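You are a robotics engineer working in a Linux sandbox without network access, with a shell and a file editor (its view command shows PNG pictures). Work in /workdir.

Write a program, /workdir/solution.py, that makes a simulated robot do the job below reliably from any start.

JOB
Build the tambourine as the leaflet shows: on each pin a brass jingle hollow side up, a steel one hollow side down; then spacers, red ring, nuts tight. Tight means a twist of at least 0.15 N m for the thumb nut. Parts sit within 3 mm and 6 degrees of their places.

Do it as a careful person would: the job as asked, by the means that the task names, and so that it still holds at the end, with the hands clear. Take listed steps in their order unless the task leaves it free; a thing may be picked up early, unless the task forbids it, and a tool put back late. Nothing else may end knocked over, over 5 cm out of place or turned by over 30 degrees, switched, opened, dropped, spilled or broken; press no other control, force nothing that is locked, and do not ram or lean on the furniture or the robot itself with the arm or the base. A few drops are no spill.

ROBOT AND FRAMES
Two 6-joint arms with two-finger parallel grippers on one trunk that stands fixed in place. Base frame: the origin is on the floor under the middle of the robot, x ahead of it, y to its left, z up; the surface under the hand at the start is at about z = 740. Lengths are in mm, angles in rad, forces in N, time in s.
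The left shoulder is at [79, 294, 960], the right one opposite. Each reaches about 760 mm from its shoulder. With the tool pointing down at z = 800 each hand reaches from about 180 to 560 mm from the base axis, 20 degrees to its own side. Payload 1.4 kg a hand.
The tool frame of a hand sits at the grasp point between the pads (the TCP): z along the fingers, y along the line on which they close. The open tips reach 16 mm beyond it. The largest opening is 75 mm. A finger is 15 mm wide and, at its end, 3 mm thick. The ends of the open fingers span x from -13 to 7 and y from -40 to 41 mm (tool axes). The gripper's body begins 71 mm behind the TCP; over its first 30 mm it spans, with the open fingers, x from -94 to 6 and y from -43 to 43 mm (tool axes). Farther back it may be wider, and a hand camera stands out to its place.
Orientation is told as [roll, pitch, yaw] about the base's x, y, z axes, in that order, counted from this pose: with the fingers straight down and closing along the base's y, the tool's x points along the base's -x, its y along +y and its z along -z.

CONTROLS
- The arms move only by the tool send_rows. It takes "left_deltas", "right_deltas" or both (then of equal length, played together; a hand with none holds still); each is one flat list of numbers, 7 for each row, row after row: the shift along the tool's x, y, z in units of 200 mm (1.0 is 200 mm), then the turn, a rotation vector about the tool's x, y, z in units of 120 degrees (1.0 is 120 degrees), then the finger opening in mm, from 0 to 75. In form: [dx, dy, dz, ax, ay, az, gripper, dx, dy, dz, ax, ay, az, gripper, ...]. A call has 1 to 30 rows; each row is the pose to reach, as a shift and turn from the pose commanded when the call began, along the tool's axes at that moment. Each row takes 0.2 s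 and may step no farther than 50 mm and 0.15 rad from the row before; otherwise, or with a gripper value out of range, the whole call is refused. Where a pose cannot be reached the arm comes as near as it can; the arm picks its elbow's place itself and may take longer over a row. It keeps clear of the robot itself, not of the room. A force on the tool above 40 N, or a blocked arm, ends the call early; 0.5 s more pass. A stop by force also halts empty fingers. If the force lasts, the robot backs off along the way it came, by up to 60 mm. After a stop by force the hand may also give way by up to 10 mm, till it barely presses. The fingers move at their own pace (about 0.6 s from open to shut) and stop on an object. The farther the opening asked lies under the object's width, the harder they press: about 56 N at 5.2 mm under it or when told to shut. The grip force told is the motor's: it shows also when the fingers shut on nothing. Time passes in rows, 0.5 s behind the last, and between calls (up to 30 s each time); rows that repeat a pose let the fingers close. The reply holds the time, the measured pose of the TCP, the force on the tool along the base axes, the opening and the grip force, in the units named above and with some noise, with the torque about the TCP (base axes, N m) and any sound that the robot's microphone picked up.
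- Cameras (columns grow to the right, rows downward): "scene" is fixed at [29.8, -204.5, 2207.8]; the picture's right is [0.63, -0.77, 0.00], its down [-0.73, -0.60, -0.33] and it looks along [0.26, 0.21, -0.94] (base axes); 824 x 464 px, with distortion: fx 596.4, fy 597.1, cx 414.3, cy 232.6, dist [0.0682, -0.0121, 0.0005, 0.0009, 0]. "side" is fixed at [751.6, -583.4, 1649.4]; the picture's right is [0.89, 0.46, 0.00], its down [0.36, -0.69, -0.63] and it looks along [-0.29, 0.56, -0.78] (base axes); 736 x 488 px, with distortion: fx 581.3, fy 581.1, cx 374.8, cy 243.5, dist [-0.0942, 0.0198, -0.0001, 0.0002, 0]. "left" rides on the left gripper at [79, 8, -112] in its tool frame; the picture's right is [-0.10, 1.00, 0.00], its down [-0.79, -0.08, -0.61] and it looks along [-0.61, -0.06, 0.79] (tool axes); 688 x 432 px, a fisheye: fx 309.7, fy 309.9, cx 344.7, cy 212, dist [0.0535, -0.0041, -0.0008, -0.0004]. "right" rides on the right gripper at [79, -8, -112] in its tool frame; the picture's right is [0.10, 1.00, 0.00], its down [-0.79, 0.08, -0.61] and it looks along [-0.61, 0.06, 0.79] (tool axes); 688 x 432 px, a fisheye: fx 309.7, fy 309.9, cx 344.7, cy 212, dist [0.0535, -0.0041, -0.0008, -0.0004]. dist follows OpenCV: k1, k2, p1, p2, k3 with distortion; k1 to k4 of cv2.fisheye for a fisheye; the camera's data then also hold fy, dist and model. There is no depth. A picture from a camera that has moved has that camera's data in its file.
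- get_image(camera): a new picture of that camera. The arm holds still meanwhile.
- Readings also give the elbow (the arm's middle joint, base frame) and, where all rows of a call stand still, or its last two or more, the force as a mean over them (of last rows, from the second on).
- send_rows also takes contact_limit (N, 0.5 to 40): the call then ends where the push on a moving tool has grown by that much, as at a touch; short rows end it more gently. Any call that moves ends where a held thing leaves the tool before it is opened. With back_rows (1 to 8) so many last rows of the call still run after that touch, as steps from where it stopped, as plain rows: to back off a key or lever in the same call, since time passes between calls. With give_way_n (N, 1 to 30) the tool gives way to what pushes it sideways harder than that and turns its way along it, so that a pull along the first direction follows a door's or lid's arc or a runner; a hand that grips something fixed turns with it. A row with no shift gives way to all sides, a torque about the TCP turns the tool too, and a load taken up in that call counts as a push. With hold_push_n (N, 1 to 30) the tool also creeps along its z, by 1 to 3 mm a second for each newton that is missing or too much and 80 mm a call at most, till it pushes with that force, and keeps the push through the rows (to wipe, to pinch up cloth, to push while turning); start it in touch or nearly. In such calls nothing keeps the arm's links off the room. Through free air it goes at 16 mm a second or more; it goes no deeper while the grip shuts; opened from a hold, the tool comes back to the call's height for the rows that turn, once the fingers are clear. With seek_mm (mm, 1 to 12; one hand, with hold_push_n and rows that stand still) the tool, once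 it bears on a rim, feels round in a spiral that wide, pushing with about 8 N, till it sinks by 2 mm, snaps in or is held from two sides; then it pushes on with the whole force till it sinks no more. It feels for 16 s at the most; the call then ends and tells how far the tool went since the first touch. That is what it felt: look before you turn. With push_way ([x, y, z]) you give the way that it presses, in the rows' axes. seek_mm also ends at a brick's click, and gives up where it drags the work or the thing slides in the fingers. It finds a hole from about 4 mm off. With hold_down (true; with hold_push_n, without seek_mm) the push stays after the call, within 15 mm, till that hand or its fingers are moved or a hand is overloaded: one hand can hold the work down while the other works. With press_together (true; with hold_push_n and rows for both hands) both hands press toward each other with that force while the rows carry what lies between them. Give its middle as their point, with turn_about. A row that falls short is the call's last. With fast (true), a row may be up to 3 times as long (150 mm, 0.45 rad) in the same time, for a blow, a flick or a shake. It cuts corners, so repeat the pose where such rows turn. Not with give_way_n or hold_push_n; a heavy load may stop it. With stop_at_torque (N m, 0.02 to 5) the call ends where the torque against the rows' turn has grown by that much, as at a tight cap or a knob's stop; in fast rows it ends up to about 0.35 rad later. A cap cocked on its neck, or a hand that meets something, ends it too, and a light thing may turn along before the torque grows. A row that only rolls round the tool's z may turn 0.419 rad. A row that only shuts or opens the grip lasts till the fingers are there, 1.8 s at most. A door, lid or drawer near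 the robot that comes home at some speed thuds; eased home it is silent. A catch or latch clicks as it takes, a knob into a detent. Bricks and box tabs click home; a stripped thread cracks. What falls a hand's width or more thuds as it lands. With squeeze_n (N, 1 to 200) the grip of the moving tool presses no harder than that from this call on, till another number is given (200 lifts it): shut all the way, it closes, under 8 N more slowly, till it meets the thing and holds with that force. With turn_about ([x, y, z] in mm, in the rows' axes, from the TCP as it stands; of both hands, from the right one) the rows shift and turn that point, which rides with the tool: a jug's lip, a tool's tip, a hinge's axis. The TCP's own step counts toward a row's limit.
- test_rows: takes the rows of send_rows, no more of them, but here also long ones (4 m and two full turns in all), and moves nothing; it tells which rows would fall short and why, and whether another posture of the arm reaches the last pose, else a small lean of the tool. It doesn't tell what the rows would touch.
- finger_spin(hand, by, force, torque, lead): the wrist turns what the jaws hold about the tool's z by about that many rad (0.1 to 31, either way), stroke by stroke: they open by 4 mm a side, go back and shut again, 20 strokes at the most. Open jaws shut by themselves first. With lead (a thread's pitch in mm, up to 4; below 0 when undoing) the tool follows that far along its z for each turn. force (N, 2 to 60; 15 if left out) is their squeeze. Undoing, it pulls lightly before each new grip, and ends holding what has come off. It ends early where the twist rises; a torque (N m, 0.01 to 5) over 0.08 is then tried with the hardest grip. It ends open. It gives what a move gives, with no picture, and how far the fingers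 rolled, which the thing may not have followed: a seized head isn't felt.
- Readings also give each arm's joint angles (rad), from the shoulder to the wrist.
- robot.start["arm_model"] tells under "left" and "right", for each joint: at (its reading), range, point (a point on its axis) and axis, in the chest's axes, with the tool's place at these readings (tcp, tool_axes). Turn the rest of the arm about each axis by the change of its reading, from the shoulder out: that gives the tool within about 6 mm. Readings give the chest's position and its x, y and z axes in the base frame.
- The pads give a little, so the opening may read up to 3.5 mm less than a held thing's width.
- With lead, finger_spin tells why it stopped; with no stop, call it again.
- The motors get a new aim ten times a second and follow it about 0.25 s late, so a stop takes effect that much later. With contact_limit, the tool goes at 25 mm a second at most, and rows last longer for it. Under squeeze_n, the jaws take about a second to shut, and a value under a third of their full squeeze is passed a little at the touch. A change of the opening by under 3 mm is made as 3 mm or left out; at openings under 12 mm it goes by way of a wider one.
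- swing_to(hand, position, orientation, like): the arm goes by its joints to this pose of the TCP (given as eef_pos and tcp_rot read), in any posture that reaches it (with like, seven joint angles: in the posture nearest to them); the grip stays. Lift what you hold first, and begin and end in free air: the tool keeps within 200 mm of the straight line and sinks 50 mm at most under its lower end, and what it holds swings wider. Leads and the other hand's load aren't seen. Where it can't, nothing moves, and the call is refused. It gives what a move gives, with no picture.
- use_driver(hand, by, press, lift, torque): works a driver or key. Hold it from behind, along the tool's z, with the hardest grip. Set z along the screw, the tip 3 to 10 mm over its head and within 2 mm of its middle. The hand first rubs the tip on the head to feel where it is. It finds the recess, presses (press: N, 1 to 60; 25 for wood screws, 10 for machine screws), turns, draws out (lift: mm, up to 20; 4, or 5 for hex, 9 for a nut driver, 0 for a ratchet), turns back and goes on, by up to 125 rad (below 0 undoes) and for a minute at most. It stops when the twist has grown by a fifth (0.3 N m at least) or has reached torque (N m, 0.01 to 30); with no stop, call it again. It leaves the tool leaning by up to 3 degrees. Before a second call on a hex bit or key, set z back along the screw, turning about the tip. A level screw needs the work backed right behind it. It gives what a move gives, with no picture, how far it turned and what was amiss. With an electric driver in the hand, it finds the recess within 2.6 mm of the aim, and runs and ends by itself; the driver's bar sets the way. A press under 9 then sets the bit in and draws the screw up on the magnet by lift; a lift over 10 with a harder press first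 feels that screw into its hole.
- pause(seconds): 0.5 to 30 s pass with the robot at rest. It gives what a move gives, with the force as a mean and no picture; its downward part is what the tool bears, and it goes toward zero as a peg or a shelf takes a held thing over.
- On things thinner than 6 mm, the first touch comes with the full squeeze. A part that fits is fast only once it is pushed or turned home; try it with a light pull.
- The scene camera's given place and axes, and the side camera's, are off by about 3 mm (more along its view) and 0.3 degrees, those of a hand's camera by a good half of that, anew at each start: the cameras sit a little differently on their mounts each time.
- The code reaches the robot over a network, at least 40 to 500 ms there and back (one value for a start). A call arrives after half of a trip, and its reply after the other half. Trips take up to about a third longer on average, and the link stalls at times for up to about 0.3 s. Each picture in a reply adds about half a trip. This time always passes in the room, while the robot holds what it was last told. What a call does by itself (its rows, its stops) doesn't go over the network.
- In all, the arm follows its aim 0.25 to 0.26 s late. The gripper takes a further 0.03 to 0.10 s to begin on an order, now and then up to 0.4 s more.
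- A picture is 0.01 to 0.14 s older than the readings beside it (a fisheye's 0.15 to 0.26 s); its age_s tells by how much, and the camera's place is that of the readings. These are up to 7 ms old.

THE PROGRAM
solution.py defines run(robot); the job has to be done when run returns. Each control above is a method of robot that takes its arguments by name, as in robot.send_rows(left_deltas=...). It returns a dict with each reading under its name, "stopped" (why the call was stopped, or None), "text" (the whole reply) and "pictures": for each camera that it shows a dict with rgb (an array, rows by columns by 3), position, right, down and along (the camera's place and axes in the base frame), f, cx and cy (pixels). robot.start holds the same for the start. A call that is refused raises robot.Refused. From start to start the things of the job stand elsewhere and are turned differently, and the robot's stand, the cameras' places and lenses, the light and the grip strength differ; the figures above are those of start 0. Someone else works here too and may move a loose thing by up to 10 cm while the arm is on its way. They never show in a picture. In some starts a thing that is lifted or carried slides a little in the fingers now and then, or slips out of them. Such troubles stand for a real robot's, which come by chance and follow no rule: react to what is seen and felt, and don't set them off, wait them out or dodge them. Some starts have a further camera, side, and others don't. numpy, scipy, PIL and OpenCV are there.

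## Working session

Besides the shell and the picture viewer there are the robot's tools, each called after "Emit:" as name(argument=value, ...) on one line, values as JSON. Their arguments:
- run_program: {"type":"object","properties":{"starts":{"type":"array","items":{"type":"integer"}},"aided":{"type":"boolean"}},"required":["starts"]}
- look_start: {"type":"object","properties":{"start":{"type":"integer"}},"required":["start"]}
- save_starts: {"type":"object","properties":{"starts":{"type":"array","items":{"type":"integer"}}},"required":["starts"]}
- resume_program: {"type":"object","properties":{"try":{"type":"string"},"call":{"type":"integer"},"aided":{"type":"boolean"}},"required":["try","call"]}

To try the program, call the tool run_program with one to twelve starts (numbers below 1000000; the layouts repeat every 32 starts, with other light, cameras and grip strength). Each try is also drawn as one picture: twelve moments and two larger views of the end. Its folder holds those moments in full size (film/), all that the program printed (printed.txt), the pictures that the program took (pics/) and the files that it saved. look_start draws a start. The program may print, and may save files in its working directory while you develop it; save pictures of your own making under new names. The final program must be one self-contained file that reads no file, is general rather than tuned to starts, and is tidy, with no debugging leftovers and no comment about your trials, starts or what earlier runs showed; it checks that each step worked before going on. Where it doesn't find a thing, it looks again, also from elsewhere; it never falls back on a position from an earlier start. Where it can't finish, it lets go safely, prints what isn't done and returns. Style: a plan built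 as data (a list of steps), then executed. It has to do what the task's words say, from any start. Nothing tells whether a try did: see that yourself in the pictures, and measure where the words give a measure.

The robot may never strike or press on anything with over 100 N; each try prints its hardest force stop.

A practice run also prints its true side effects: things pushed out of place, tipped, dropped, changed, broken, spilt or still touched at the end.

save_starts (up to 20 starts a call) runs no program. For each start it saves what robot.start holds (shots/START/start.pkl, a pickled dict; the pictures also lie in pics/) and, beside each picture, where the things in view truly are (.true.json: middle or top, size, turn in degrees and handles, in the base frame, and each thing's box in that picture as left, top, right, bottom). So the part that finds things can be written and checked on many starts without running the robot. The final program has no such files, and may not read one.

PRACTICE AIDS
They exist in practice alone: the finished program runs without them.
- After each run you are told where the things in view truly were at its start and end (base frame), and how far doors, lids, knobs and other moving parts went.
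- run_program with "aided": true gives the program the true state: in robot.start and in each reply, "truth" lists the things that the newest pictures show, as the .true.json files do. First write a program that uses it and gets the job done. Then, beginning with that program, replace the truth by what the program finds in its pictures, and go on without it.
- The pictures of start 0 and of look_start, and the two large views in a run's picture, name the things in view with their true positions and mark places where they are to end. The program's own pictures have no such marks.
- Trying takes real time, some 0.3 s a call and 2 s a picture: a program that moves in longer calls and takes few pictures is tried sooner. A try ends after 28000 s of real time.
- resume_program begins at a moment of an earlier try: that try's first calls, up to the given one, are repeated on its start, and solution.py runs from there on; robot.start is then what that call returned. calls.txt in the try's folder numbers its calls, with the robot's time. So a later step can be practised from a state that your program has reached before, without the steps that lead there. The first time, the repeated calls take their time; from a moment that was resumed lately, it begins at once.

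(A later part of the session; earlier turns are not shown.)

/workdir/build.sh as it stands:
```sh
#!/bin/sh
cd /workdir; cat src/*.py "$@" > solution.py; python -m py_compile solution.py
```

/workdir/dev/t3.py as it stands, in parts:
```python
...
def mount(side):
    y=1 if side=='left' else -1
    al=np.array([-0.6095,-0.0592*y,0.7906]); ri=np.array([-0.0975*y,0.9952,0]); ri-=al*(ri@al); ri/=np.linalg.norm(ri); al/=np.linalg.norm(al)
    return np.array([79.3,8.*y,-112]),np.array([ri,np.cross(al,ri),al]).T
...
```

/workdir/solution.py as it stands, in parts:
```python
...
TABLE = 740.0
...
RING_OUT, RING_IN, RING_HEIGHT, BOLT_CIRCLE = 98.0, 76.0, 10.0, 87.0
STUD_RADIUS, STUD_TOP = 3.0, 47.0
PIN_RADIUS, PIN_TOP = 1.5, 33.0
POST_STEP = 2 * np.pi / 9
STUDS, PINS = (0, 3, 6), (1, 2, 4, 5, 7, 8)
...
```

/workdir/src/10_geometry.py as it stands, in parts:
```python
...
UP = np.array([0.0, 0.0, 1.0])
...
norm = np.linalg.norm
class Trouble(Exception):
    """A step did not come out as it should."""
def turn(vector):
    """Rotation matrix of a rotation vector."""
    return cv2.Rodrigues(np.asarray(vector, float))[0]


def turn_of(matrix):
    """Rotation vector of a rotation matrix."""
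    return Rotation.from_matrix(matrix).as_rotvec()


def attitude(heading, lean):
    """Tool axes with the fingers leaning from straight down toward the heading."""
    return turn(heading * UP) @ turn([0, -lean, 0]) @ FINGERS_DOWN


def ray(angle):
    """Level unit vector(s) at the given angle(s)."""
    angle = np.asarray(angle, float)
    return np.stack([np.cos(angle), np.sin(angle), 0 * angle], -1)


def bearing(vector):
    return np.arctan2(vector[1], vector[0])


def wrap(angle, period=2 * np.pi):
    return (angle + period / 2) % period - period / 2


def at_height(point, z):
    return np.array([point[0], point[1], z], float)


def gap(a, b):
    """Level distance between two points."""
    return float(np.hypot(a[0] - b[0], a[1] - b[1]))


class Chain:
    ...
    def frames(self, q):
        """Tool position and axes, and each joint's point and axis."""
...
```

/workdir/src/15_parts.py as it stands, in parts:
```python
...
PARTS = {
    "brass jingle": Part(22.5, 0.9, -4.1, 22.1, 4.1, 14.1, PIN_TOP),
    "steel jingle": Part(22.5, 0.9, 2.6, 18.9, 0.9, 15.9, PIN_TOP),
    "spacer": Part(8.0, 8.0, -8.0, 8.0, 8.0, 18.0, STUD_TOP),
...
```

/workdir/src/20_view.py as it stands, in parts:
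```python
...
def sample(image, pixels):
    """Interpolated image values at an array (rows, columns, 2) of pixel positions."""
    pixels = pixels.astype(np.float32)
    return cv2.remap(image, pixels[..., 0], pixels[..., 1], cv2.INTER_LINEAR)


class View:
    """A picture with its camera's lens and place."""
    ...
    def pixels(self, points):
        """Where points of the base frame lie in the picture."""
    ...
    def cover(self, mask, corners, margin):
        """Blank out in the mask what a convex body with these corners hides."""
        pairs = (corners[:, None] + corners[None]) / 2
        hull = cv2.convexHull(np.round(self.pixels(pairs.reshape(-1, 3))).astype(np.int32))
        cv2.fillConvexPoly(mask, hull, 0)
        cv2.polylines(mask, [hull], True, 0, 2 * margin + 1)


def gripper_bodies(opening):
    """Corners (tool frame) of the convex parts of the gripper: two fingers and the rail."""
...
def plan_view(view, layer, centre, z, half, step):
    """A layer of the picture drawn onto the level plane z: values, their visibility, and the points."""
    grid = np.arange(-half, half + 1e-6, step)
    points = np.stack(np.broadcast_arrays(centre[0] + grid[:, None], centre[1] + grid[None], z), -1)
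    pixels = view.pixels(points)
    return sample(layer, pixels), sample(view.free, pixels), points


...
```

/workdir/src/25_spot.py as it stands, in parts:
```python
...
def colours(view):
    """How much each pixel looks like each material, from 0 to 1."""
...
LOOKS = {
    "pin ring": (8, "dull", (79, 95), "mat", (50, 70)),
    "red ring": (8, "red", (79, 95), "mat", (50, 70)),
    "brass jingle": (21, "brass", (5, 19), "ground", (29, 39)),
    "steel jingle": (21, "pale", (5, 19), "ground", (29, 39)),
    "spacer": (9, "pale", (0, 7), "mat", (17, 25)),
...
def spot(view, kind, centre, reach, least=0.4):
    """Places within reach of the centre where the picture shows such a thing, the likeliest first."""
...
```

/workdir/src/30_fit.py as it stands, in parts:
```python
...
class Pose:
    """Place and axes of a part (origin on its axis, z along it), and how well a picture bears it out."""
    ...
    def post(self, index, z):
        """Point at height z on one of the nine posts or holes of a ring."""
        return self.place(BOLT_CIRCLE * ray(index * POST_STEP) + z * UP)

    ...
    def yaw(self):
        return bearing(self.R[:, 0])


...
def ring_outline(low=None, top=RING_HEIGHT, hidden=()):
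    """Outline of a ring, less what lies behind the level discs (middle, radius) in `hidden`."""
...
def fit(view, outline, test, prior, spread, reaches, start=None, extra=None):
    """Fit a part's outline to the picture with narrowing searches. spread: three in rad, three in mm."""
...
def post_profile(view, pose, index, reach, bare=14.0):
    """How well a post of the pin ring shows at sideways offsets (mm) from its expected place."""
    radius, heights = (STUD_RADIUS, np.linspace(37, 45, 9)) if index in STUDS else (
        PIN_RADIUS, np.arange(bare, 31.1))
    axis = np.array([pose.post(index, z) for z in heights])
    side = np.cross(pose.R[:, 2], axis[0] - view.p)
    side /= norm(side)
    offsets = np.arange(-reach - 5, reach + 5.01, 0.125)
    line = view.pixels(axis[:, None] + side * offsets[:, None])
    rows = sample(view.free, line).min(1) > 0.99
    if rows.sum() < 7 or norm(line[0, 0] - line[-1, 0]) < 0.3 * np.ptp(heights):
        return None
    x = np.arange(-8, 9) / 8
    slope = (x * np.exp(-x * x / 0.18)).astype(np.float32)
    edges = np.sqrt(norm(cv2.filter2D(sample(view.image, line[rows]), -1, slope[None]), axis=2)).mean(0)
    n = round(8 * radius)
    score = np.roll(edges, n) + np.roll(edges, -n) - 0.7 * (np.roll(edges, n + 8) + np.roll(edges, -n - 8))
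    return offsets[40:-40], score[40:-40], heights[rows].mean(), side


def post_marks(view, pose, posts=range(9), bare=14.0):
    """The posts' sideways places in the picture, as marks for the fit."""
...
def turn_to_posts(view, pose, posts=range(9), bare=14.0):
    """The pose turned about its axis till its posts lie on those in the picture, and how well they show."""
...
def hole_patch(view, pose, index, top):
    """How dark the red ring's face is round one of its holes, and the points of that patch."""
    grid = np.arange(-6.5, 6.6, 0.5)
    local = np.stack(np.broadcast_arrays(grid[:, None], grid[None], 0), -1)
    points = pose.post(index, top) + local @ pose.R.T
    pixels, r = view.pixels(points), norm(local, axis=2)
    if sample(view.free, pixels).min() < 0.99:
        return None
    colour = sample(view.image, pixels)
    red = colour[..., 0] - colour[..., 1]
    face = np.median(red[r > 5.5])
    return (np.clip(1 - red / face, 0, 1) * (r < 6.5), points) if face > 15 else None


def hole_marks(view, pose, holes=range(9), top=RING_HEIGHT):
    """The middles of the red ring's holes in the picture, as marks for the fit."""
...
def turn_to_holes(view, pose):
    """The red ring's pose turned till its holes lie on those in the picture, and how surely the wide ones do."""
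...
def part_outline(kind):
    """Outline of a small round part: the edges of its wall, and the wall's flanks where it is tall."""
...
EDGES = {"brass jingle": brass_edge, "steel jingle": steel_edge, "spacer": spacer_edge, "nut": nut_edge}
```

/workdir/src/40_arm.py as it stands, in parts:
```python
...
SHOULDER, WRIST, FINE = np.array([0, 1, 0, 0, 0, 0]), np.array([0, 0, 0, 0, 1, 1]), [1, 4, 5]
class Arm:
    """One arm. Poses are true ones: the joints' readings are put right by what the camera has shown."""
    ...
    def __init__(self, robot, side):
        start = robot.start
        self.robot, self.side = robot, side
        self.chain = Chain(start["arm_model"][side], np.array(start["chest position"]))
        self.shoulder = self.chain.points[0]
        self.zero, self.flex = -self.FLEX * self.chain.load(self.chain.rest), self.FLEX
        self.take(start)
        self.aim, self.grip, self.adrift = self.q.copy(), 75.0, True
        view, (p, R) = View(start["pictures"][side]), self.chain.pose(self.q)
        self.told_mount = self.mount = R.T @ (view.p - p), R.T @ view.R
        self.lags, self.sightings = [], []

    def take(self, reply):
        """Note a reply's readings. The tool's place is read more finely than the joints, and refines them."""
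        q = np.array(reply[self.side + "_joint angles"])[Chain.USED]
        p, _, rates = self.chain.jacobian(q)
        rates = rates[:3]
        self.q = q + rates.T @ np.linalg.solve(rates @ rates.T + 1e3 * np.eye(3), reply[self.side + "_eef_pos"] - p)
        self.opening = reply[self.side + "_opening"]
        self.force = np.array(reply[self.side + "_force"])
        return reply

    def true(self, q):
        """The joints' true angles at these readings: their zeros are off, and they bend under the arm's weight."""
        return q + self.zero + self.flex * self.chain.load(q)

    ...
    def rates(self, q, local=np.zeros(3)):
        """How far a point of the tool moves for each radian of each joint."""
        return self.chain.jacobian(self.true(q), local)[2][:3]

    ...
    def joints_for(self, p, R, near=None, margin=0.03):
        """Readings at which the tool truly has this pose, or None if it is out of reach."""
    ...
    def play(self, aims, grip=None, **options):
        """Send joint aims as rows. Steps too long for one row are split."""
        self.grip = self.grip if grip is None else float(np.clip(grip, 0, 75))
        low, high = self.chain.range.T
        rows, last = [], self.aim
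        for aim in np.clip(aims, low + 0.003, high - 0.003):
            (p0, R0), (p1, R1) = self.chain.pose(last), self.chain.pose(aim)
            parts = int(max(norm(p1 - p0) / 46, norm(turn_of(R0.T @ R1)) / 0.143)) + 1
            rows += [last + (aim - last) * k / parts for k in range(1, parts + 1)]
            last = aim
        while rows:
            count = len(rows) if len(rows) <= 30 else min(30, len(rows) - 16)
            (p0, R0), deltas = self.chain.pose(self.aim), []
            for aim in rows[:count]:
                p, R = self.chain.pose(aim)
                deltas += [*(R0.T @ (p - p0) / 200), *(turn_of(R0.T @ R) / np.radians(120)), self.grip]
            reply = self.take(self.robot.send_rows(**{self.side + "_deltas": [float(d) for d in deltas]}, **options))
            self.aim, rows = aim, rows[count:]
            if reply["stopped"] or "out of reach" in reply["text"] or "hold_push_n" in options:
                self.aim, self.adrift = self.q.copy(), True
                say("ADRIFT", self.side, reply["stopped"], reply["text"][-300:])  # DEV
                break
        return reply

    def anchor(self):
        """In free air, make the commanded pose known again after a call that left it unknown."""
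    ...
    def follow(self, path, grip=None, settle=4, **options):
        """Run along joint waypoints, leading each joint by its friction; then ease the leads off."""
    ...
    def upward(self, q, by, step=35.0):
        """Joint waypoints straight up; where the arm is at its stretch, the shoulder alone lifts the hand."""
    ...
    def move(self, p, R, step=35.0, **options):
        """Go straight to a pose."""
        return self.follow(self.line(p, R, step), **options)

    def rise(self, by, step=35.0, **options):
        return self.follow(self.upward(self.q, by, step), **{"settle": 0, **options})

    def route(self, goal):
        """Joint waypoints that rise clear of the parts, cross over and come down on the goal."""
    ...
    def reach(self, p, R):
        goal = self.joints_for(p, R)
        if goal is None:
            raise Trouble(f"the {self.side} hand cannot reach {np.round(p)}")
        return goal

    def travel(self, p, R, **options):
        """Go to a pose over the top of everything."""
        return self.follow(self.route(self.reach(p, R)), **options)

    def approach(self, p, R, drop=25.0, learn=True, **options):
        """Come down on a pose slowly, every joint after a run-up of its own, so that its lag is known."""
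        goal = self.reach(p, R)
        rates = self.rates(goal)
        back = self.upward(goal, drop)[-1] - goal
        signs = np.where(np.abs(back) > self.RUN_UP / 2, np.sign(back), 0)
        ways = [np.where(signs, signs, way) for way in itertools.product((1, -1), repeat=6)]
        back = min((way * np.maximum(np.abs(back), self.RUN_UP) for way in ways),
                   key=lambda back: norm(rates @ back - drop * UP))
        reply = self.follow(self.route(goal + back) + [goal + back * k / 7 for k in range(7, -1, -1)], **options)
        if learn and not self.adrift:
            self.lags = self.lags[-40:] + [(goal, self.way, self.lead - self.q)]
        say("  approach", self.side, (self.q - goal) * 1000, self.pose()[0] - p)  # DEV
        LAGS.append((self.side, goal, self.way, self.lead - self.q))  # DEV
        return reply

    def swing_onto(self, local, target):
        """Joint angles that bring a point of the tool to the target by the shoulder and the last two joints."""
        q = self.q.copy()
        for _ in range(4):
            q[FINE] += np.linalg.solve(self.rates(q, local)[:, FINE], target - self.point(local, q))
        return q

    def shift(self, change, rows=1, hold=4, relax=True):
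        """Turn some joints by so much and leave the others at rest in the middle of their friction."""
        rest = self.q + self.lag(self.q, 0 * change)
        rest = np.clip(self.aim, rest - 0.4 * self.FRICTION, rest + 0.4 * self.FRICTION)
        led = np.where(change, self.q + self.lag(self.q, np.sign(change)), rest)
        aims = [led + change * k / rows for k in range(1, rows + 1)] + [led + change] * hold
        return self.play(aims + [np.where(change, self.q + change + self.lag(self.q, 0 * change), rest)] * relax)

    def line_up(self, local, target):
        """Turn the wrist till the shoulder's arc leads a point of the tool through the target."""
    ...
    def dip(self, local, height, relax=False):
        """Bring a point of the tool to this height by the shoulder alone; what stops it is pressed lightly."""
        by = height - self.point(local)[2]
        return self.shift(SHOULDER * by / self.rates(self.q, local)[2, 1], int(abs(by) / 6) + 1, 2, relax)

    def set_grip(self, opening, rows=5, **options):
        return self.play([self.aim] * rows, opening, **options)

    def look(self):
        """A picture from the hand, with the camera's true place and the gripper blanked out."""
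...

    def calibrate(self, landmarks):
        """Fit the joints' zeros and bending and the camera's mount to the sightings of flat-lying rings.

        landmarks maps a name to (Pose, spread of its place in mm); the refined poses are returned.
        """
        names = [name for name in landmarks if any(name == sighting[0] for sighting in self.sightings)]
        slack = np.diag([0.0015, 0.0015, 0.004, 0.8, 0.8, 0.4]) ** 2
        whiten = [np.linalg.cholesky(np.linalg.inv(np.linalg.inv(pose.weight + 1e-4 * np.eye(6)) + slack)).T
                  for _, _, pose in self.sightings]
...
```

```bash
cd /workdir; python - <<'E'
p='/workdir/src/40_arm.py'; s=open(p).read()
s=s.replace('''                self.aim, self.adrift = self.q.copy(), True
                say("ADRIFT", self.side, reply["stopped"], reply["text"][-300:])  # DEV
                break
''','''                self.aim, self.adrift = self.q.copy(), True
                say("ADRIFT", self.side, reply["stopped"], repr(reply["text"][-300:]))  # DEV
                if reply["stopped"] and not {"contact_limit", "stop_at_torque"} & set(options):
                    raise Trouble(f"the {self.side} hand stopped: {reply['stopped']}")
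                break
''')
s=s.replace('''        self.lags, self.sightings = [], []
''','''        self.lags, self.sightings, self.held = [], [], None
        self.lens = view
        view.p, view.R = self.mount
        for body in gripper_bodies(45):
            view.cover(view.free, body, 5)
''')
s=s.replace('''        self.force = np.array(reply[self.side + "_force"])
''','''        self.force = np.array(reply[self.side + "_force"])
        CLOCK[0] = reply["clock"]  # DEV
''')
s=s.replace('''    def calibrate(''','''    def would_see(self, points, p, R):
        """Which of the points the camera shows past the gripper with the tool at this pose."""
        return sample(self.lens.free, self.lens.pixels((points - p) @ R)[None])[0] > 0.5

    def crowding(self, q, opening, obstacles):
        """How deep (mm) the hand would come into the room's bounds or into upright cylinders (x, y, radius, top)."""
        p, R, joints, _ = self.chain.frames(self.true(q))
        half, wide = opening / 2, max(opening / 2 + 25, 45)
        side = [(7, half, 17), (-5, half + 3, 17), (7, half + 7, 0), (-20, half + 7, 0), (7, half + 14, -25),
                (-41, half + 14, -25), (8, wide, -63), (-94, wide, -63), (93, 22, -103)]
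        body = np.vstack([side, np.multiply(side, [1, -1, 1])]) @ R.T + p
        x, y, z = np.vstack([body, joints[3] + [45, 45, 0], joints[4] + [35, 35, 0], joints[4] - [35, 0, 0]]).T
        depth = [TABLE + 5 - z[[8, 17]], (200 - x) * (z > 800) * (np.abs(y) < 430),
                 0.2 * (y - 600), 0.2 * (x - 725 - 0.5 * (z - TABLE))]
        for ox, oy, radius, top in obstacles:
            depth.append(np.minimum(radius + 7 - np.hypot(x - ox, y - oy), top + 5 - z))
        return sum(max(0.0, part.max()) for part in depth)

    def calibrate(''')
s=s.replace('''        LAGS.append((self.side, goal, self.way, self.lead - self.q))  # DEV
''','')
open(p,'w').write(s)
E
cat > src/50_bench.py <<'E'


# ------------------------------------------------------------------ knowing where everything lies

MIDDLE = np.array([500.0, 50.0, TABLE])
SURE = {"pin ring": 0.45, "red ring": 0.4, "brass jingle": 0.4, "steel jingle": 0.55, "spacer": 0.55, "nut": 0.62}
ROUGH = [0.06, 0.06, 0.06, 20, 20, 20]
FLAT = [0.003, 0.003, 0.03, 5, 5, 0.7]


def level(pose):
    """The pose of a ring laid flat on the table."""
    return Pose(at_height(pose.t, TABLE), turn(pose.yaw * UP))


def turned_like(pose, yaw, period):
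    """The pose turned about its axis by whole periods to come nearest to this yaw."""
    pose.R = pose.R @ turn((yaw + wrap(pose.yaw - yaw, period) - pose.yaw) * UP)
    return pose


class Bench:
    """The two arms and what their cameras and the fixed ones know of the work top."""

    def __init__(self, robot):
        self.robot = robot
        self.left, self.right = Arm(robot, "left"), Arm(robot, "right")
        self.cameras = [name for name in ("scene", "side") if name in robot.start["pictures"]]
        self.loose = {kind: [] for kind in LOOKS}
        self.views, self.landmarks = [], {}
        self.ring, self.capped = None, False
        self.fitted = [[] for _ in range(9)]

    def park(self, arm):
        side = np.sign(arm.shoulder[1])
        place = np.array([210, 420 * side, 960])
        if norm(arm.pose()[0] - place) > 40:
            arm.travel(place, attitude(0.5 * side, 0), settle=0)

    def note(self, view, centre=MIDDLE, reach=750.0, kinds=LOOKS):
        """Add the loose things that a picture shows to those known."""
        for kind in kinds:
            for place, _ in spot(view, kind, centre, reach, SURE[kind]):
                built_in = self.ring and "ring" not in kind and abs(gap(place, self.ring.t) - BOLT_CIRCLE) < 18
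                if not built_in:
                    self.forget(kind, place)
                    self.loose[kind].append(place)
        self.views = self.views[-7:] + [view]

    def forget(self, kind, place):
        apart = 150 if "ring" in kind else 30
        self.loose[kind] = [known for known in self.loose[kind] if gap(known, place) > apart]

    def overview(self):
        """Look over the whole top with the fixed cameras, the arms out of their way."""
        for arm in (self.left, self.right):
            self.park(arm)
        self.loose, self.views = {kind: [] for kind in LOOKS}, []
        for camera in self.cameras[::-1]:
            reply = self.robot.get_image(camera=camera)
            view = View(reply["pictures"][camera])
            for arm in (self.left, self.right):
                p, R, joints, _ = arm.chain.frames(arm.q)
                hand = p - 90 * R[:, 2]
                for a, b, size in ((*joints[1:3], 45), (*joints[2:4], 45), (joints[3], hand, 70),
                                   (hand, p, 55), (hand, p + R @ arm.mount[0], 30)):
                    corners = size * np.array(list(itertools.product((1, -1), repeat=3)))
                    view.cover(view.free, np.vstack([a + corners, b + corners]), 1)
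            self.note(view)
        say("overview", {k: np.round(v)[:, :2].tolist() for k, v in self.loose.items() if v})  # DEV

    def look_down(self, arm, place, height=930.0):
        """A picture of a place from high up, from as near as the hand can come."""
        way = place - arm.shoulder
        for radius in np.arange(min(norm(way[:2]) + 10, 560), 150, -30):
            for lean in (0, 0.2, 0.4):
                p, R = at_height(arm.shoulder + radius * ray(bearing(way)), height), attitude(bearing(way), lean)
                q = arm.joints_for(p, R, margin=0.08)
                if q is not None and arm.crowding(q, 75, []) < 3:
                    arm.travel(p, R)
                    return arm.look()
        raise Trouble(f"the {arm.side} hand cannot look at {np.round(place)}")

    def sweep(self, arm, enough):
        """Search the arm's side of the top with its own camera till enough is found."""
        side = np.sign(arm.shoulder[1])
        for x, y in ((300, 300), (330, 80), (310, 520), (520, 450), (560, 250), (500, 50)):
            if enough():
                return
            place = np.array([x, y * side, TABLE])
            self.note(self.look_down(arm, place), place, 260.0)

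    def find(self, arm, kind):
        """The nearest loose thing of a kind; if none is known it is looked for."""
        if not self.loose[kind]:
            self.overview()
            self.sweep(arm, lambda: self.loose[kind])
        if not self.loose[kind]:
            raise Trouble(f"no loose {kind} is to be seen")
        return min(self.loose[kind], key=lambda place: gap(place, arm.shoulder))

    def obstacles(self, around, skip=None):
        """Upright cylinders (x, y, radius, top) for what stands near a place, but for the thing at `skip`."""
        found = []
        for kind, places in self.loose.items():
            for place in places:
                if kind in PARTS:
                    found.append((*place[:2], PARTS[kind].radius, TABLE + PARTS[kind].stored + PARTS[kind].half))
                elif skip is None or gap(place, skip) > 30:
                    found += [(*point[:2], 12, TABLE + RING_HEIGHT)
                              for point in place + BOLT_CIRCLE * ray(np.arange(24) * np.pi / 12)]
        if self.ring and (skip is None or gap(self.ring.t, skip) > 30):
            found += [(*self.ring.post(index, 0)[:2], 5, TABLE + (STUD_TOP if index in STUDS else PIN_TOP))
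                      for index in range(9)]
        return [one for one in found if gap(one, around) < 200 and (skip is None or gap(one, skip) > 12)]

    def room(self, ignore=()):
        """Grid points of the top and the width of bare mat round each; the discs in `ignore` count as bare."""
        bare = 0
        for view in self.views:
            mat, free, points = plan_view(view, view.colours["mat"], np.array([400, 200]), TABLE + 4, 400, 4.0)
            steep = norm(points - view.p, axis=2) < 1.8 * (view.p[2] - TABLE)
            bare = bare | ((mat * free > 0.4) & steep)
        bare = cv2.medianBlur(bare.astype(np.uint8), 3)
        for x, y, radius, _ in self.obstacles(np.array([350, 150])) + self.obstacles(np.array([350, 400])):
            bare[np.hypot(points[..., 0] - x, points[..., 1] - y) < radius] = 0
        for place, radius in ignore:
            bare[norm(points[..., :2] - place[:2], axis=2) < radius] = 1
        return points, 4 * cv2.distanceTransform(bare, cv2.DIST_L2, 5)

    def ring_model(self):
        """Outline, colour test and marks by which the tambourine shows at this stage."""
        bare = 23.0 if any(self.fitted[index] for index in PINS) else 14.0
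        posts = [index for index in (STUDS if self.capped else range(9)) if "nut" not in self.fitted[index]]
        hidden = [(BOLT_CIRCLE * ray(index * POST_STEP) + (PARTS[kind].seat + PARTS[kind].half) * UP,
                   PARTS[kind].radius + 3) for index in range(9) for kind in self.fitted[index]]
        if self.capped:
            top = RED_SEAT + RING_HEIGHT
            return (ring_outline(RED_SEAT, top, [disc for disc in hidden if disc[0][2] > top]), red_edge,
                    lambda view, pose: post_marks(view, pose, posts) + hole_marks(view, pose, PINS, top))
        return ring_outline(hidden=hidden), black_edge, lambda view, pose: post_marks(view, pose, posts, bare)

    def see_ring(self, view):
        """The tambourine's pose in a hand's picture, if it is about where it was."""
        outline, test, marks = self.ring_model()
        pose = fit(view, outline, test, self.ring, FLAT, (9, 5, 3, 2, 2), extra=marks)
        found = len(marks(view, pose))
        say("    ring", round(pose.share, 2), pose.count, found, pose.t - self.ring.t, turn_of(pose.R @ self.ring.R.T) * 57.3)  # DEV
        if pose.share < 0.55 or pose.count < 20 or found < 1:
            return None
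        self.ring = level(pose)
        return pose

    def sight(self, view, kind, near, spread):
        """A ring's pose in a hand's picture, wherever it lies near a place, and how sure its turn is."""
        built = kind == "pin ring"
        outline, test, marks = self.ring_model() if built else (ring_outline(0.0), red_edge, hole_marks)
        for place, _ in spot(view, "red ring" if built and self.capped else kind, near, 140.0, 0.12)[:2]:
            pose = fit(view, ring_outline() if built and not self.capped else outline, test, Pose(place), spread,
                       (22, 14, 8, 4, 3))
            if built:
                pose, sure = turn_to_posts(view, pose, STUDS if self.capped else range(9),
                                           23.0 if any(self.fitted) else 14.0)
                pose, sure = turned_like(pose, self.ring.yaw if self.ring else 0, 3 * POST_STEP), sure / 14
            else:
                pose, sure = turn_to_holes(view, pose)
                sure /= 1.25
            pose = fit(view, outline, test, pose, spread, (3, 2, 2), extra=marks)
            say("  sight", kind, round(pose.share, 2), pose.count, round(sure, 1), pose.t, turn_of(pose.R)[:2] * 57.3, round(np.degrees(pose.yaw), 1))  # DEV
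            if pose.share > 0.55 and pose.count > 45:
                return pose, sure
        return None, 0.0

    def viewpoints(self, arm, centre):
        """Varied poses from which the hand's camera sees much of a ring."""
        rim = centre + BOLT_CIRCLE * ray(np.arange(18) * np.pi / 9)
        facing, poses = bearing(centre - arm.shoulder), []
        for turned, lean, height in ((0, 0, 880), (1.1, 0, 825), (-1.1, 0, 825), (0, 0.55, 830), (0.6, 0.3, 860),
                                     (-0.6, 0.3, 860), (0, 0, 820)):
            options = []
            for back, more in itertools.product(range(-60, 300, 30), (0, 0.2, 0.4)):
                R = attitude(facing + turned, lean + more)
                p = at_height(centre - back * ray(facing) + 30 * ray(facing + turned), height)
                q = arm.joints_for(p, R, margin=0.12)
                if q is not None and arm.crowding(q, 75, []) < 3:
                    options.append((arm.would_see(rim, p, R).sum() - gap(p, centre) / 40 - 5 * more, back, more, p, R))
            if options and max(options)[0] > 4:
                poses.append(max(options)[3:])
        return poses

    def study(self, arm, kind, count, spread):
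        """Look at a ring from several sides, which gives both its pose and the arm's true geometry."""
        place = self.ring.t if kind == "pin ring" and self.ring else self.find(arm, kind)
        name, pose, votes = len(self.landmarks), None, []
        for p, R in self.viewpoints(arm, place):
            arm.approach(p, R, grip=75)
            view = arm.look()
            seen, sure = self.sight(view, kind, place, ROUGH)
            if seen is None or sure < 0.6:
                continue
            if pose and len(votes) > 1 and gap(seen.t, pose.t) > 12:
                self.ring = None if kind == "pin ring" and not any(self.fitted) else self.ring
                raise Trouble(f"the {kind} was moved")
            self.landmarks.setdefault(name, (Pose(place if gap(place, seen.t) < 35 else level(seen).t, level(seen).R), spread))
            votes.append((seen.yaw, sure))
            arm.sightings.append((name, view, turned_like(seen, self.landmarks[name][0].yaw, POST_STEP)))
            pose = arm.calibrate(self.landmarks)[name]
            view.p, view.R, seen.t, seen.R = arm.recast(view, seen)
            if len(votes) == count:
                break
        if len(votes) < 2:
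            self.loose[kind] = []
            raise Trouble(f"the {kind} is not where it was seen")
        pose = max((Pose(pose.t, pose.R @ turn(k * POST_STEP * UP)) for k in (0, 1, -1)), key=lambda trial: sum(
            sure for yaw, sure in votes if abs(wrap(yaw - trial.yaw, 3 * POST_STEP)) < POST_STEP / 2))
        say("studied", arm.side, kind, pose.t, np.degrees(pose.yaw), arm.zero * 1000, np.sqrt((arm.residual ** 2).mean(0)))  # DEV
        return pose
E
python - <<'E'
p='/workdir/src/50_bench.py'; s=open(p).read()
s=s.replace("            view.p, view.R, seen.t, seen.R = arm.recast(view, seen)\n","")
open(p,'w').write(s)
E
cat > src/60_job.py <<'E'


# ------------------------------------------------------------------------------------ the handwork

PAD = np.array([1.0, 0.0, 12.0])  # the point between the fingertips at which parts are held
LEANS = np.arange(0, 0.99, 0.06)
HOME = np.array([315.0, 30.0, TABLE])  # where both hands reach every post of the ring


def tip_drop(R):
    """How far the lowest corner of the fingertips lies below the point at which parts are held."""
    return max(-R[2] @ (np.array([x, 0, 17]) - PAD) for x in (-5, 7))


class Job(Bench):
    """The steps of building the tambourine."""

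    def __init__(self, robot):
        super().__init__(robot)
        self.depth_error = {kind: 0.0 for kind in PARTS}

    def arm_for(self, kind):
        return self.right if "jingle" in kind else self.left

    def pad_place(self, origin, R):
        """Where the hand holds a part whose origin is there, its fingertips clear of the table."""
        return at_height(origin, max(origin[2] + 1, TABLE + 3.5 + tip_drop(R)))

    def grasp_attitude(self, arm, origin, lean, opening):
        """The best attitude with this lean for taking or putting down a part, or None."""
        facing, around, options = bearing(origin - arm.shoulder), self.obstacles(origin, origin), []
        for turned in np.arange(-1.8, 1.81, 0.2):
            R = attitude(facing + turned, lean)
            q = arm.joints_for(self.pad_place(origin, R) - R @ PAD, R, margin=0.12)
            if q is not None:
                options.append((arm.crowding(q, opening, around) + abs(turned), turned, R))
        return min(options)[2] if options and min(options)[0] < 14 else None

    def post_attitude(self, arm, kind, index, lean, refused=()):
        """The best attitude with this lean for putting a part on a post, or None."""
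        part = PARTS[kind]
        origin = self.ring.post(index, part.tip - part.mouth)
        rim = self.ring.t + BOLT_CIRCLE * ray(np.arange(36) * np.pi / 18) + RING_HEIGHT * UP
        worth = np.exp(-norm(rim - origin, axis=1) / 120)
        facing, around, options = bearing(origin - arm.shoulder), self.obstacles(origin, origin), []
        for turned in np.arange(-1.8, 1.81, 0.15):
            R = attitude(facing + turned, lean)
            p = origin - R @ PAD
            q = arm.joints_for(p - 8 * UP, R, margin=0.2)
            if q is not None:
                roll = norm(np.linalg.pinv(arm.rates(q, PAD)[:, FINE])[2, :2])
                cost = (arm.crowding(q, 2 * part.radius + 10, around) + 60 * roll
                        - 0.5 * worth @ arm.would_see(rim, p + 20 * UP, R))
                options += [(cost, turned, R)] if roll < 0.05 else []
        return min(options)[2] if options and min(options)[0] < 8 else None

    def see_part(self, view, kind, prior, spread, reaches):
        return fit(view, part_outline(kind), EDGES[kind], prior, spread, reaches)

    def fetch(self, kind, place, suits=lambda lean: True):
        """Pick up the part that lies near a place, with the least lean that suits what is to be done with it."""
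        arm, part = self.arm_for(kind), PARTS[kind]
        opening, origin = min(2 * part.radius + 24, 70), at_height(place, TABLE + part.stored)
        for _ in range(4):
            R = next((R for R in (self.grasp_attitude(arm, origin, lean, opening) for lean in LEANS if suits(lean))
                      if R is not None), None)
            if R is None:
                raise Trouble(f"the {kind} at {np.round(place)} is out of reach")
            arm.follow(arm.route(arm.upward(arm.reach(self.pad_place(origin, R) - R @ PAD, R), 35)[-1]), grip=75)
            view = arm.look()
            self.forget(kind, place)
            self.note(view, origin, 130.0, [kind])
            near = [known for known in self.loose[kind] if gap(known, origin) < 130]
            if not near:
                raise Trouble(f"the {kind} is not where it was seen")
            place = min(near, key=lambda known: gap(known, origin))
            seen = self.see_part(view, kind, Pose(at_height(place, origin[2])), [0.01, 0.01, 0.01, 4, 4, 1.0],
                                 (8, 5, 3, 2, 2))
            t = truth_of(view, kind, origin)  # DEV
            say("  fetch", kind, np.round(place[:2]), "lean", round(np.arccos(-R[2, 2]), 2), round(seen.share, 2), seen.count, seen.t - at_height(place, origin[2]), t and seen.t - t["centre"])  # DEV
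            moved, origin = gap(place, origin), seen.t if seen.share > 0.4 else at_height(place, origin[2])
            if moved < 20:
                break
        pad = self.pad_place(origin, R)
        for _ in range(3):
            arm.approach(pad - R @ PAD, R, grip=opening)
            if np.abs(arm.point(PAD) - pad).max() < 2.2:
                break
        p, R = arm.pose()
        arm.set_grip(0, squeeze_n=40)
        say("  closed", arm.opening, R.T @ (origin - p))  # DEV
        if abs(arm.opening - 2 * part.radius + 1) > 3:
            arm.set_grip(opening)
            arm.rise(30, 10)
            raise Trouble(f"the fingers missed the {kind}")
        arm.held = kind, Pose(R.T @ (origin - p) * [1, 0, 1], R.T)
        self.forget(kind, place)
        arm.rise(16, 6)

    def let_go(self, arm, by=12.0):
        """Open the fingers a little and draw the hand away upward."""
        arm.shift(np.zeros(6), hold=0)
        arm.set_grip(arm.opening + by, 4)
        arm.held = None
        arm.rise(30, 10)

    def free_place(self, near, keep_off=()):
        """A bare place for a small part, close to a place, where the left hand reaches straight down."""
        points, room = self.room()
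        cost = norm(points[..., :2] - near[:2], axis=2) + 20 * np.clip(50 - room, 0, None)
        cost += 20 * np.clip(norm(points[..., :2] - self.left.shoulder[:2], axis=2) - 430, 0, None)
        cost += 20 * np.clip(300 - points[..., 0], 0, None) + 20 * np.clip(points[..., 1] - 520, 0, None)
        for centre in keep_off:
            cost += 20 * np.clip(165 - norm(points[..., :2] - centre[:2], axis=2), 0, None)
        return at_height(points[np.unravel_index(cost.argmin(), cost.shape)], TABLE)

    def put_down(self, arm, place):
        """Stand the small part that the hand holds on the mat."""
        kind, held = arm.held
        origin = at_height(place, TABLE + PARTS[kind].fallen)
        lean = np.arccos(np.clip(-held.R[2, 2], -1, 1))
        R = self.grasp_attitude(arm, origin, lean, 2 * PARTS[kind].radius + 12)
        if R is None:
            raise Trouble(f"the {kind} cannot be put down at {np.round(place)}")
        arm.approach(origin + 5 * UP - R @ held.t, R)
        arm.dip(held.t, origin[2] - 2)
        self.loose[kind].append(at_height(arm.point(held.t), TABLE))
        self.let_go(arm)

    def see_held(self, arm, view, wide=False):
        """Bring the held part's pose in the hand up to date from a picture."""
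        kind, held = arm.held
        p, R = view.tool
        prior = Pose(p + R @ held.t, R @ held.R)
        seen = self.see_part(view, kind, prior, [0.05, 0.05, 0.01, 2, 2, 1.5], (8, 5, 3, 2, 2) if wide else (4, 2, 2))
        say("    held", round(seen.share, 2), seen.count, R.T @ (seen.t - p), turn_of(seen.R)[:2] * 57.3)  # DEV
        if seen.share < 0.4:
            raise Trouble(f"the {kind} does not show between the fingers")
        arm.held = kind, Pose(R.T @ (seen.t - p), R.T @ seen.R)
        part = PARTS[kind]
        view.cover(view.free, seen.place(np.vstack([
            (part.radius + 1) * ray(np.arange(12) * np.pi / 6) + z * UP for z in (-part.half - 1, part.half + 2)])), 2)
        return seen

    def measure(self, arm, index, wide=False):
        """From one picture: the held part's mouth (tool frame), the post's tip, and the line of sight."""
        view = arm.look()
        kind, seen = arm.held[0], self.see_held(arm, view, wide)
        ring = self.see_ring(view)
        if ring is None:
            raise Trouble("the tambourine is not where it was")
        mouth = seen.place(PARTS[kind].mouth * UP)
        sight = (mouth - view.p) / norm(mouth - view.p)
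        a, b = truth_of(view, kind, mouth), truth_of(view, "pin ring", mouth)  # DEV
        if a and b and gap(a["centre"], mouth) < 9:  # DEV
            e = (seen.t - ring.post(index, 0)) - (np.array(a["centre"]) - at_height(b["centre"], 740) - (self.ring.post(index, 0) - self.ring.t))  # DEV
            h = ray(bearing(sight))  # DEV
            say("    TRUTH", kind, np.array([e @ h, e @ np.cross(UP, h), e[2]]), round(np.degrees(np.arccos(-sight[2]))))  # DEV
        p, R = view.tool
        return R.T @ (mouth + self.depth_error[kind] * sight - p), ring.post(index, PARTS[kind].tip), sight

    def thread(self, arm, index):
        """Bring the held part's hole over the tip of a post and down onto it."""
        kind, held = arm.held
        part = PARTS[kind]
        R = self.post_attitude(arm, kind, index, np.arccos(np.clip(-held.R[2, 2], -1, 1)))
        if R is None:
            raise Trouble(f"post {index} is out of reach")
        mouth, tip = held.place(part.mouth * UP), self.ring.post(index, part.tip)
        for _ in range(4):
            touch = arm.reach(tip - R @ mouth, R)
            arm.approach(*arm.pose(touch + SHOULDER * 22 / arm.rates(touch, mouth)[2, 1]), drop=15)
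            mouth, tip, sight = self.measure(arm, index, True)
            axis = R @ arm.held[1].R[:, 2]
            say("   hover", (arm.swing_onto(mouth, tip) - arm.q)[FINE] * 1000, arm.point(mouth) - tip)  # DEV
            if axis[2] < np.cos(0.07):
                R = turn(np.cross(axis, UP)) @ R
            elif (np.abs(arm.swing_onto(mouth, tip) - arm.q)[4:] < [0.04, 0.18]).all():
                break
        ahead = ray(bearing(sight))
        aside = np.cross(UP, ahead)
        for forth, across in ((0, 0), (0, 0), (0, 0), (1.3, 0), (-1.3, 0), (0, 1.1), (0, -1.1), (2.5, 0), (-2.5, 0)):
            arm.line_up(mouth, tip + forth * ahead + across * aside)
            for push in (8, 12):
                arm.dip(mouth, tip[2] - push)
                e = arm.point(mouth) - tip  # DEV
                say("   dip", push, np.array([e @ ahead, e @ aside, e[2]]), arm.force)  # DEV
                if arm.point(mouth)[2] < tip[2] - 4.5:
                    return mouth
            if kind == "nut":
                return mouth
            mouth, tip, sight = self.measure(arm, index)
            error = (tip[2] - arm.point(mouth)[2]) / sight[2]
            e = arm.point(mouth) + error * sight - tip  # DEV
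            say("   contact", round(error, 1), np.array([e @ ahead, e @ aside]))  # DEV
            if abs(error) < 5:
                mouth = mouth + error * arm.pose()[1].T @ sight
                self.depth_error[kind] += 0.6 * error
            arm.dip(mouth, tip[2] + 12, relax=True)
        raise Trouble(f"the {kind} does not go onto post {index}")

    def is_seated(self, arm, kind, index):
        """Whether a picture from the hand shows the part in its place on the post."""
        arm.rise(10, settle=3)
        view = arm.look()
        seat = Pose(self.ring.post(index, PARTS[kind].seat))
        seen = self.see_part(view, kind, seat, [0.05, 0.05, 0.01, 3, 3, 1.5], (8, 5, 3, 2, 2))
        t = truth_of(view, kind, seat.t)  # DEV
        say("  seated", kind, index, round(seen.share, 2), seen.count, seen.t - seat.t, turn_of(seen.R)[:2] * 57.3, t and (t["centre"], t["tilt"], t["foot_top_z"]))  # DEV
        return seen.share > 0.4 and norm(seen.t - seat.t) < 6

    def slip_on(self, kind, index):
        """Put a jingle or a spacer on a post."""
        arm = self.arm_for(kind)
        if not arm.held:
            self.fetch(kind, self.find(arm, kind), lambda lean: self.post_attitude(arm, kind, index, lean) is not None)
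        self.thread(arm, index)
        if kind == "spacer":
            p, R = arm.pose()
            arm.move(p - 12 * UP, R, 4, settle=1)
        self.let_go(arm)
        if not self.is_seated(arm, kind, index):
            raise Trouble(f"the {kind} is not on post {index}")
        self.fitted[index].append(kind)

    def ring_grips(self, arm, pose, angles, skip):
        """Ways of holding a ring by its wall, as (cost, ring's pose in the hand), the easiest first."""
        around, options = self.obstacles(pose.t, skip), []
        for angle, side in itertools.product(angles, (1, -1)):
            for lean in LEANS[::2]:
                R = attitude(pose.yaw + angle + side * np.pi / 2, lean)
                p = pose.place(BOLT_CIRCLE * ray(angle) + (2 + tip_drop(R)) * UP) - R @ PAD
                q = arm.joints_for(p, R, margin=0.12)
                if q is not None:
                    cost = arm.crowding(q, 46, around) + 8 * lean + 0.5 * abs(q[5])
                    options.append((cost, Pose(R.T @ (pose.t - p), R.T @ pose.R)))
                    break
        return sorted(options, key=lambda option: option[0])

    def hand_for(self, held, pose):
        """The tool's pose at which what it holds has this pose."""
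        R = pose.R @ held.R.T
        return pose.t - R @ held.t, R

    def lift_ring(self, kind, pose, grip):
        """Take a ring by its wall and lift it."""
        arm = self.left
        outline, test, marks = self.ring_model() if kind == "pin ring" else (ring_outline(0.0), red_edge, hole_marks)
        p, R = self.hand_for(grip, pose)
        arm.follow(arm.route(arm.upward(arm.reach(p, R), 45)[-1]), grip=75)
        seen = fit(arm.look(), outline, test, pose, [0.005, 0.005, 0.03, 6, 6, 2], (12, 6, 3, 2, 2), extra=marks)
        say("  lift", kind, round(seen.share, 2), seen.count, seen.t - pose.t)  # DEV
        if seen.share < 0.55 or seen.count < 30:
            raise Trouble(f"the {kind} is not where it was")
        pose = Pose(seen.t, level(seen).R)
        p, R = self.hand_for(grip, pose)
        for _ in range(3):
            arm.approach(p + UP, R, grip=48)
            if np.abs(arm.pose()[0] - p - UP).max() < 2:
                break
        p, R = arm.pose()
        arm.set_grip(0, squeeze_n=200)
        say("  closed", arm.opening)  # DEV
        if abs(arm.opening - RING_OUT + RING_IN + 1) > 3:
            self.let_go(arm, 30)
            raise Trouble(f"the fingers missed the {kind}")
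        arm.held = kind, Pose(R.T @ (pose.t - p), R.T @ pose.R)
        self.forget(kind, pose.t)
        arm.rise(18, 6)

    def learn_ring(self):
        self.overview()
        self.ring = self.study(self.left, "pin ring", 4, 6.0)
        self.loose["pin ring"] = []

    def bring_ring_home(self):
        """Move the pin ring to a bare place where both hands reach all its posts, clearing small parts off it."""
        arm = self.left
        self.note(self.look_down(arm, HOME + [0, 90, 0]), HOME, 300.0, ["spacer", "nut"])
        small = [(kind, place) for kind in ("spacer", "nut") for place in self.loose[kind]]
        points, room = self.room([(self.ring.t, 125)] + [(place, 30) for _, place in small])
        cost = norm((points - HOME)[..., :2] * [1.0, 0.8], axis=2) + 10 * np.clip(122 - room, 0, None)
        cost += 10 * np.clip(HOME[0] - 5 - points[..., 0], 0, None)
        for _, place in small:
            cost += 35 * (norm(points[..., :2] - place[:2], axis=2) < 135)
        home = at_height(points[np.unravel_index(cost.argmin(), cost.shape)], TABLE)
        say("home", home, cost.min())  # DEV
        for kind, place in small:
            if gap(place, home) < 135:
                self.fetch(kind, place)
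                self.put_down(arm, self.free_place(place, [home, self.ring.t]))
        for _, grip in self.ring_grips(arm, self.ring, (np.arange(9) + 0.5) * POST_STEP, self.ring.t):
            options = []
            for twist in np.arange(-3, 3.1, 0.3):
                goal = Pose(home, turn(twist * UP) @ self.ring.R)
                q = arm.joints_for(*self.hand_for(grip, goal), margin=0.2)
                if q is not None:
                    options.append((arm.crowding(q, 40, []) + abs(twist), twist, goal))
            if options and min(options)[0] < 8:
                break
        else:
            raise Trouble("the pin ring is out of reach")
        goal = min(options)[2]
        self.lift_ring("pin ring", self.ring, grip)
        grip = arm.held[1]
        p, R = self.hand_for(grip, goal)
        arm.approach(p + 6 * UP, R, learn=False)
        arm.dip(np.zeros(3), p[2] - 3)
        self.ring = level(Pose(arm.point(grip.t), arm.pose()[1] @ grip.R))
        self.let_go(arm, 22)

    def learn_arm(self, side):
        arm, other = (self.left, self.right) if side == "left" else (self.right, self.left)
        self.park(other)
        self.ring = self.study(arm, "pin ring", 7, 4.0 if side == "left" else 1.5)
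E
cat > dev/xc.py <<'E'

import pickle,traceback
LOG=open('log.txt','w'); CLOCK=[0]
def say(*a): print(f'{CLOCK[0]:.0f}',*a,file=LOG,flush=True)
np.set_printoptions(precision=1,suppress=True,linewidth=200)
def truth_of(v,name,near):
    c=[t for t in (v.truth or []) if t['name']==name]
    return min(c,key=lambda t:gap(t['centre'],near)) if c else None
def attempt(f,*a,n=3):
    for k in range(n):
        say('STEP',f.__name__,a,k)
        try: return f(*a) or True
        except Trouble as e: say('TROUBLE',e)
E
cat > dev/x5.py <<'E'
def run(robot):
    J=Job(robot)
    attempt(J.learn_ring); attempt(J.bring_ring_home); attempt(J.learn_arm,'left'); attempt(J.learn_arm,'right')
    pins=sorted(PINS,key=lambda i:gap(J.ring.post(i,0),J.right.shoulder))
    for kind in('brass jingle','steel jingle'):
        for i in pins:
            if not attempt(J.slip_on,kind,i,n=2): return
    J.park(J.right)
    for i in STUDS:
        if not attempt(J.slip_on,'spacer',i,n=2): return
    J.overview()
E
./build.sh dev/xc.py dev/x5.py
```

```text
(no output)
```

Emit:
run_program(starts=[0,1], aided=true)

```text
start 0: the program ran to its end; ended at 418 s after 206 calls; force stops 0; side effects: none; picture: runs/015_start0/film.png
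truly, at the start (base frame, mm): pin ring middle [399.0, 110.0, 763.0], turned -120.0 degrees; top ring middle [689.0, 389.0, 745.0], turned -73.0 degrees; brass jingle middle [337.0, -103.0, 761.0], turned -88.0 degrees; steel jingle middle [493.0, -99.0, 761.0], turned -88.0 degrees; brass jingle middle [339.0, -181.0, 761.0], turned -88.0 degrees; steel jingle middle [495.0, -177.0, 761.0], turned -88.0 degrees; brass jingle middle [341.0, -259.0, 761.0], turned -88.0 degrees; steel jingle middle [497.0, -255.0, 761.0], turned -88.0 degrees; brass jingle middle [415.0, -101.0, 761.0], turned -88.0 degrees; steel jingle middle [571.0, -97.0, 761.0], turned -88.0 degrees; brass jingle middle [417.0, -179.0, 761.0], turned -88.0 degrees; steel jingle middle [573.0, -175.0, 761.0], turned -88.0 degrees; brass jingle middle [419.0, -257.0, 761.0], turned -88.0 degrees; steel jingle middle [575.0, -253.0, 761.0], turned -88.0 degrees; spacer middle [245.0, 353.0, 748.0], turned -161.0 degrees; spacer middle [564.0, 167.0, 748.0], turned -102.0 degrees
truly, at the end (base frame, mm): pin ring middle [312.0, 40.0, 763.0], turned -87.0 degrees; top ring middle [689.0, 389.0, 745.0], turned -73.0 degrees; brass jingle middle [199.0, 84.0, 743.0], turned 108.0 degrees; steel jingle middle [504.0, -96.0, 761.0], turned -91.0 degrees; brass jingle middle [332.0, -46.0, 755.0], turned 36.0 degrees; steel jingle middle [503.0, -174.0, 761.0], turned -90.0 degrees; brass jingle middle [231.0, 5.0, 755.0], turned 40.0 degrees; steel jingle middle [502.0, -252.0, 761.0], turned -91.0 degrees; brass jingle middle [427.0, -95.0, 761.0], turned -90.0 degrees; steel jingle middle [583.0, -97.0, 761.0], turned -91.0 degrees; brass jingle middle [425.0, -174.0, 761.0], turned -90.0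 degrees; steel jingle middle [581.0, -175.0, 761.0], turned -90.0 degrees; brass jingle middle [425.0, -252.0, 761.0], turned -90.0 degrees; steel jingle middle [580.0, -253.0, 761.0], turned -90.0 degrees; spacer middle [245.0, 353.0, 748.0], turned -161.0 degrees; spacer middle [564.0, 167.0, 748.0], turned -102.0 degrees

start 1: the program ran to its end; ended at 205 s after 83 calls; force stops 0; side effects: none; picture: runs/015_start1/film.png
truly, at the start (base frame, mm): pin ring middle [561.0, -21.0, 763.0], turned -10.0 degrees; top ring middle [519.0, 276.0, 745.0], turned 81.0 degrees; brass jingle middle [423.0, -196.0, 761.0], turned -93.0 degrees; steel jingle middle [579.0, -205.0, 761.0], turned -93.0 degrees; brass jingle middle [418.0, -274.0, 761.0], turned -93.0 degrees; steel jingle middle [574.0, -283.0, 761.0], turned -93.0 degrees; brass jingle middle [414.0, -352.0, 761.0], turned -93.0 degrees; steel jingle middle [569.0, -361.0, 761.0], turned -93.0 degrees; brass jingle middle [501.0, -201.0, 761.0], turned -93.0 degrees; steel jingle middle [656.0, -210.0, 761.0], turned -93.0 degrees; brass jingle middle [496.0, -278.0, 761.0], turned -93.0 degrees; steel jingle middle [652.0, -288.0, 761.0], turned -93.0 degrees; brass jingle middle [491.0, -356.0, 761.0], turned -93.0 degrees; steel jingle middle [647.0, -365.0, 761.0], turned -93.0 degrees; spacer middle [284.0, -81.0, 748.0], turned 76.0 degrees; spacer middle [417.0, 76.0, 748.0], turned 139.0 degrees
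truly, at the end (base frame, mm): pin ring middle [304.0, -55.0, 763.0], turned -62.0 degrees; top ring middle [519.0, 276.0, 745.0], turned 81.0 degrees; brass jingle middle [423.0, -196.0, 761.0], turned -93.0 degrees; steel jingle middle [579.0, -205.0, 761.0], turned -93.0 degrees; brass jingle middle [418.0, -273.0, 761.0], turned -93.0 degrees; steel jingle middle [574.0, -283.0, 761.0], turned -93.0 degrees; brass jingle middle [245.0, -121.0, 755.0], turned 2.0 degrees; steel jingle middle [569.0, -361.0, 761.0], turned -93.0 degrees; brass jingle middle [501.0, -200.0, 761.0], turned -93.0 degrees; steel jingle middle [657.0, -210.0, 761.0], turned -93.0 degrees; brass jingle middle [496.0, -278.0, 761.0], turned -93.0 degrees; steel jingle middle [652.0, -287.0, 761.0], turned -94.0 degrees; brass jingle middle [491.0, -356.0, 761.0], turned -93.0 degrees; steel jingle middle [647.0, -365.0, 761.0], turned -94.0 degrees; spacer middle [370.0, 120.0, 748.0], turned 105.0 degrees; spacer middle [417.0, 76.0, 748.0], turned 139.0 degrees
```

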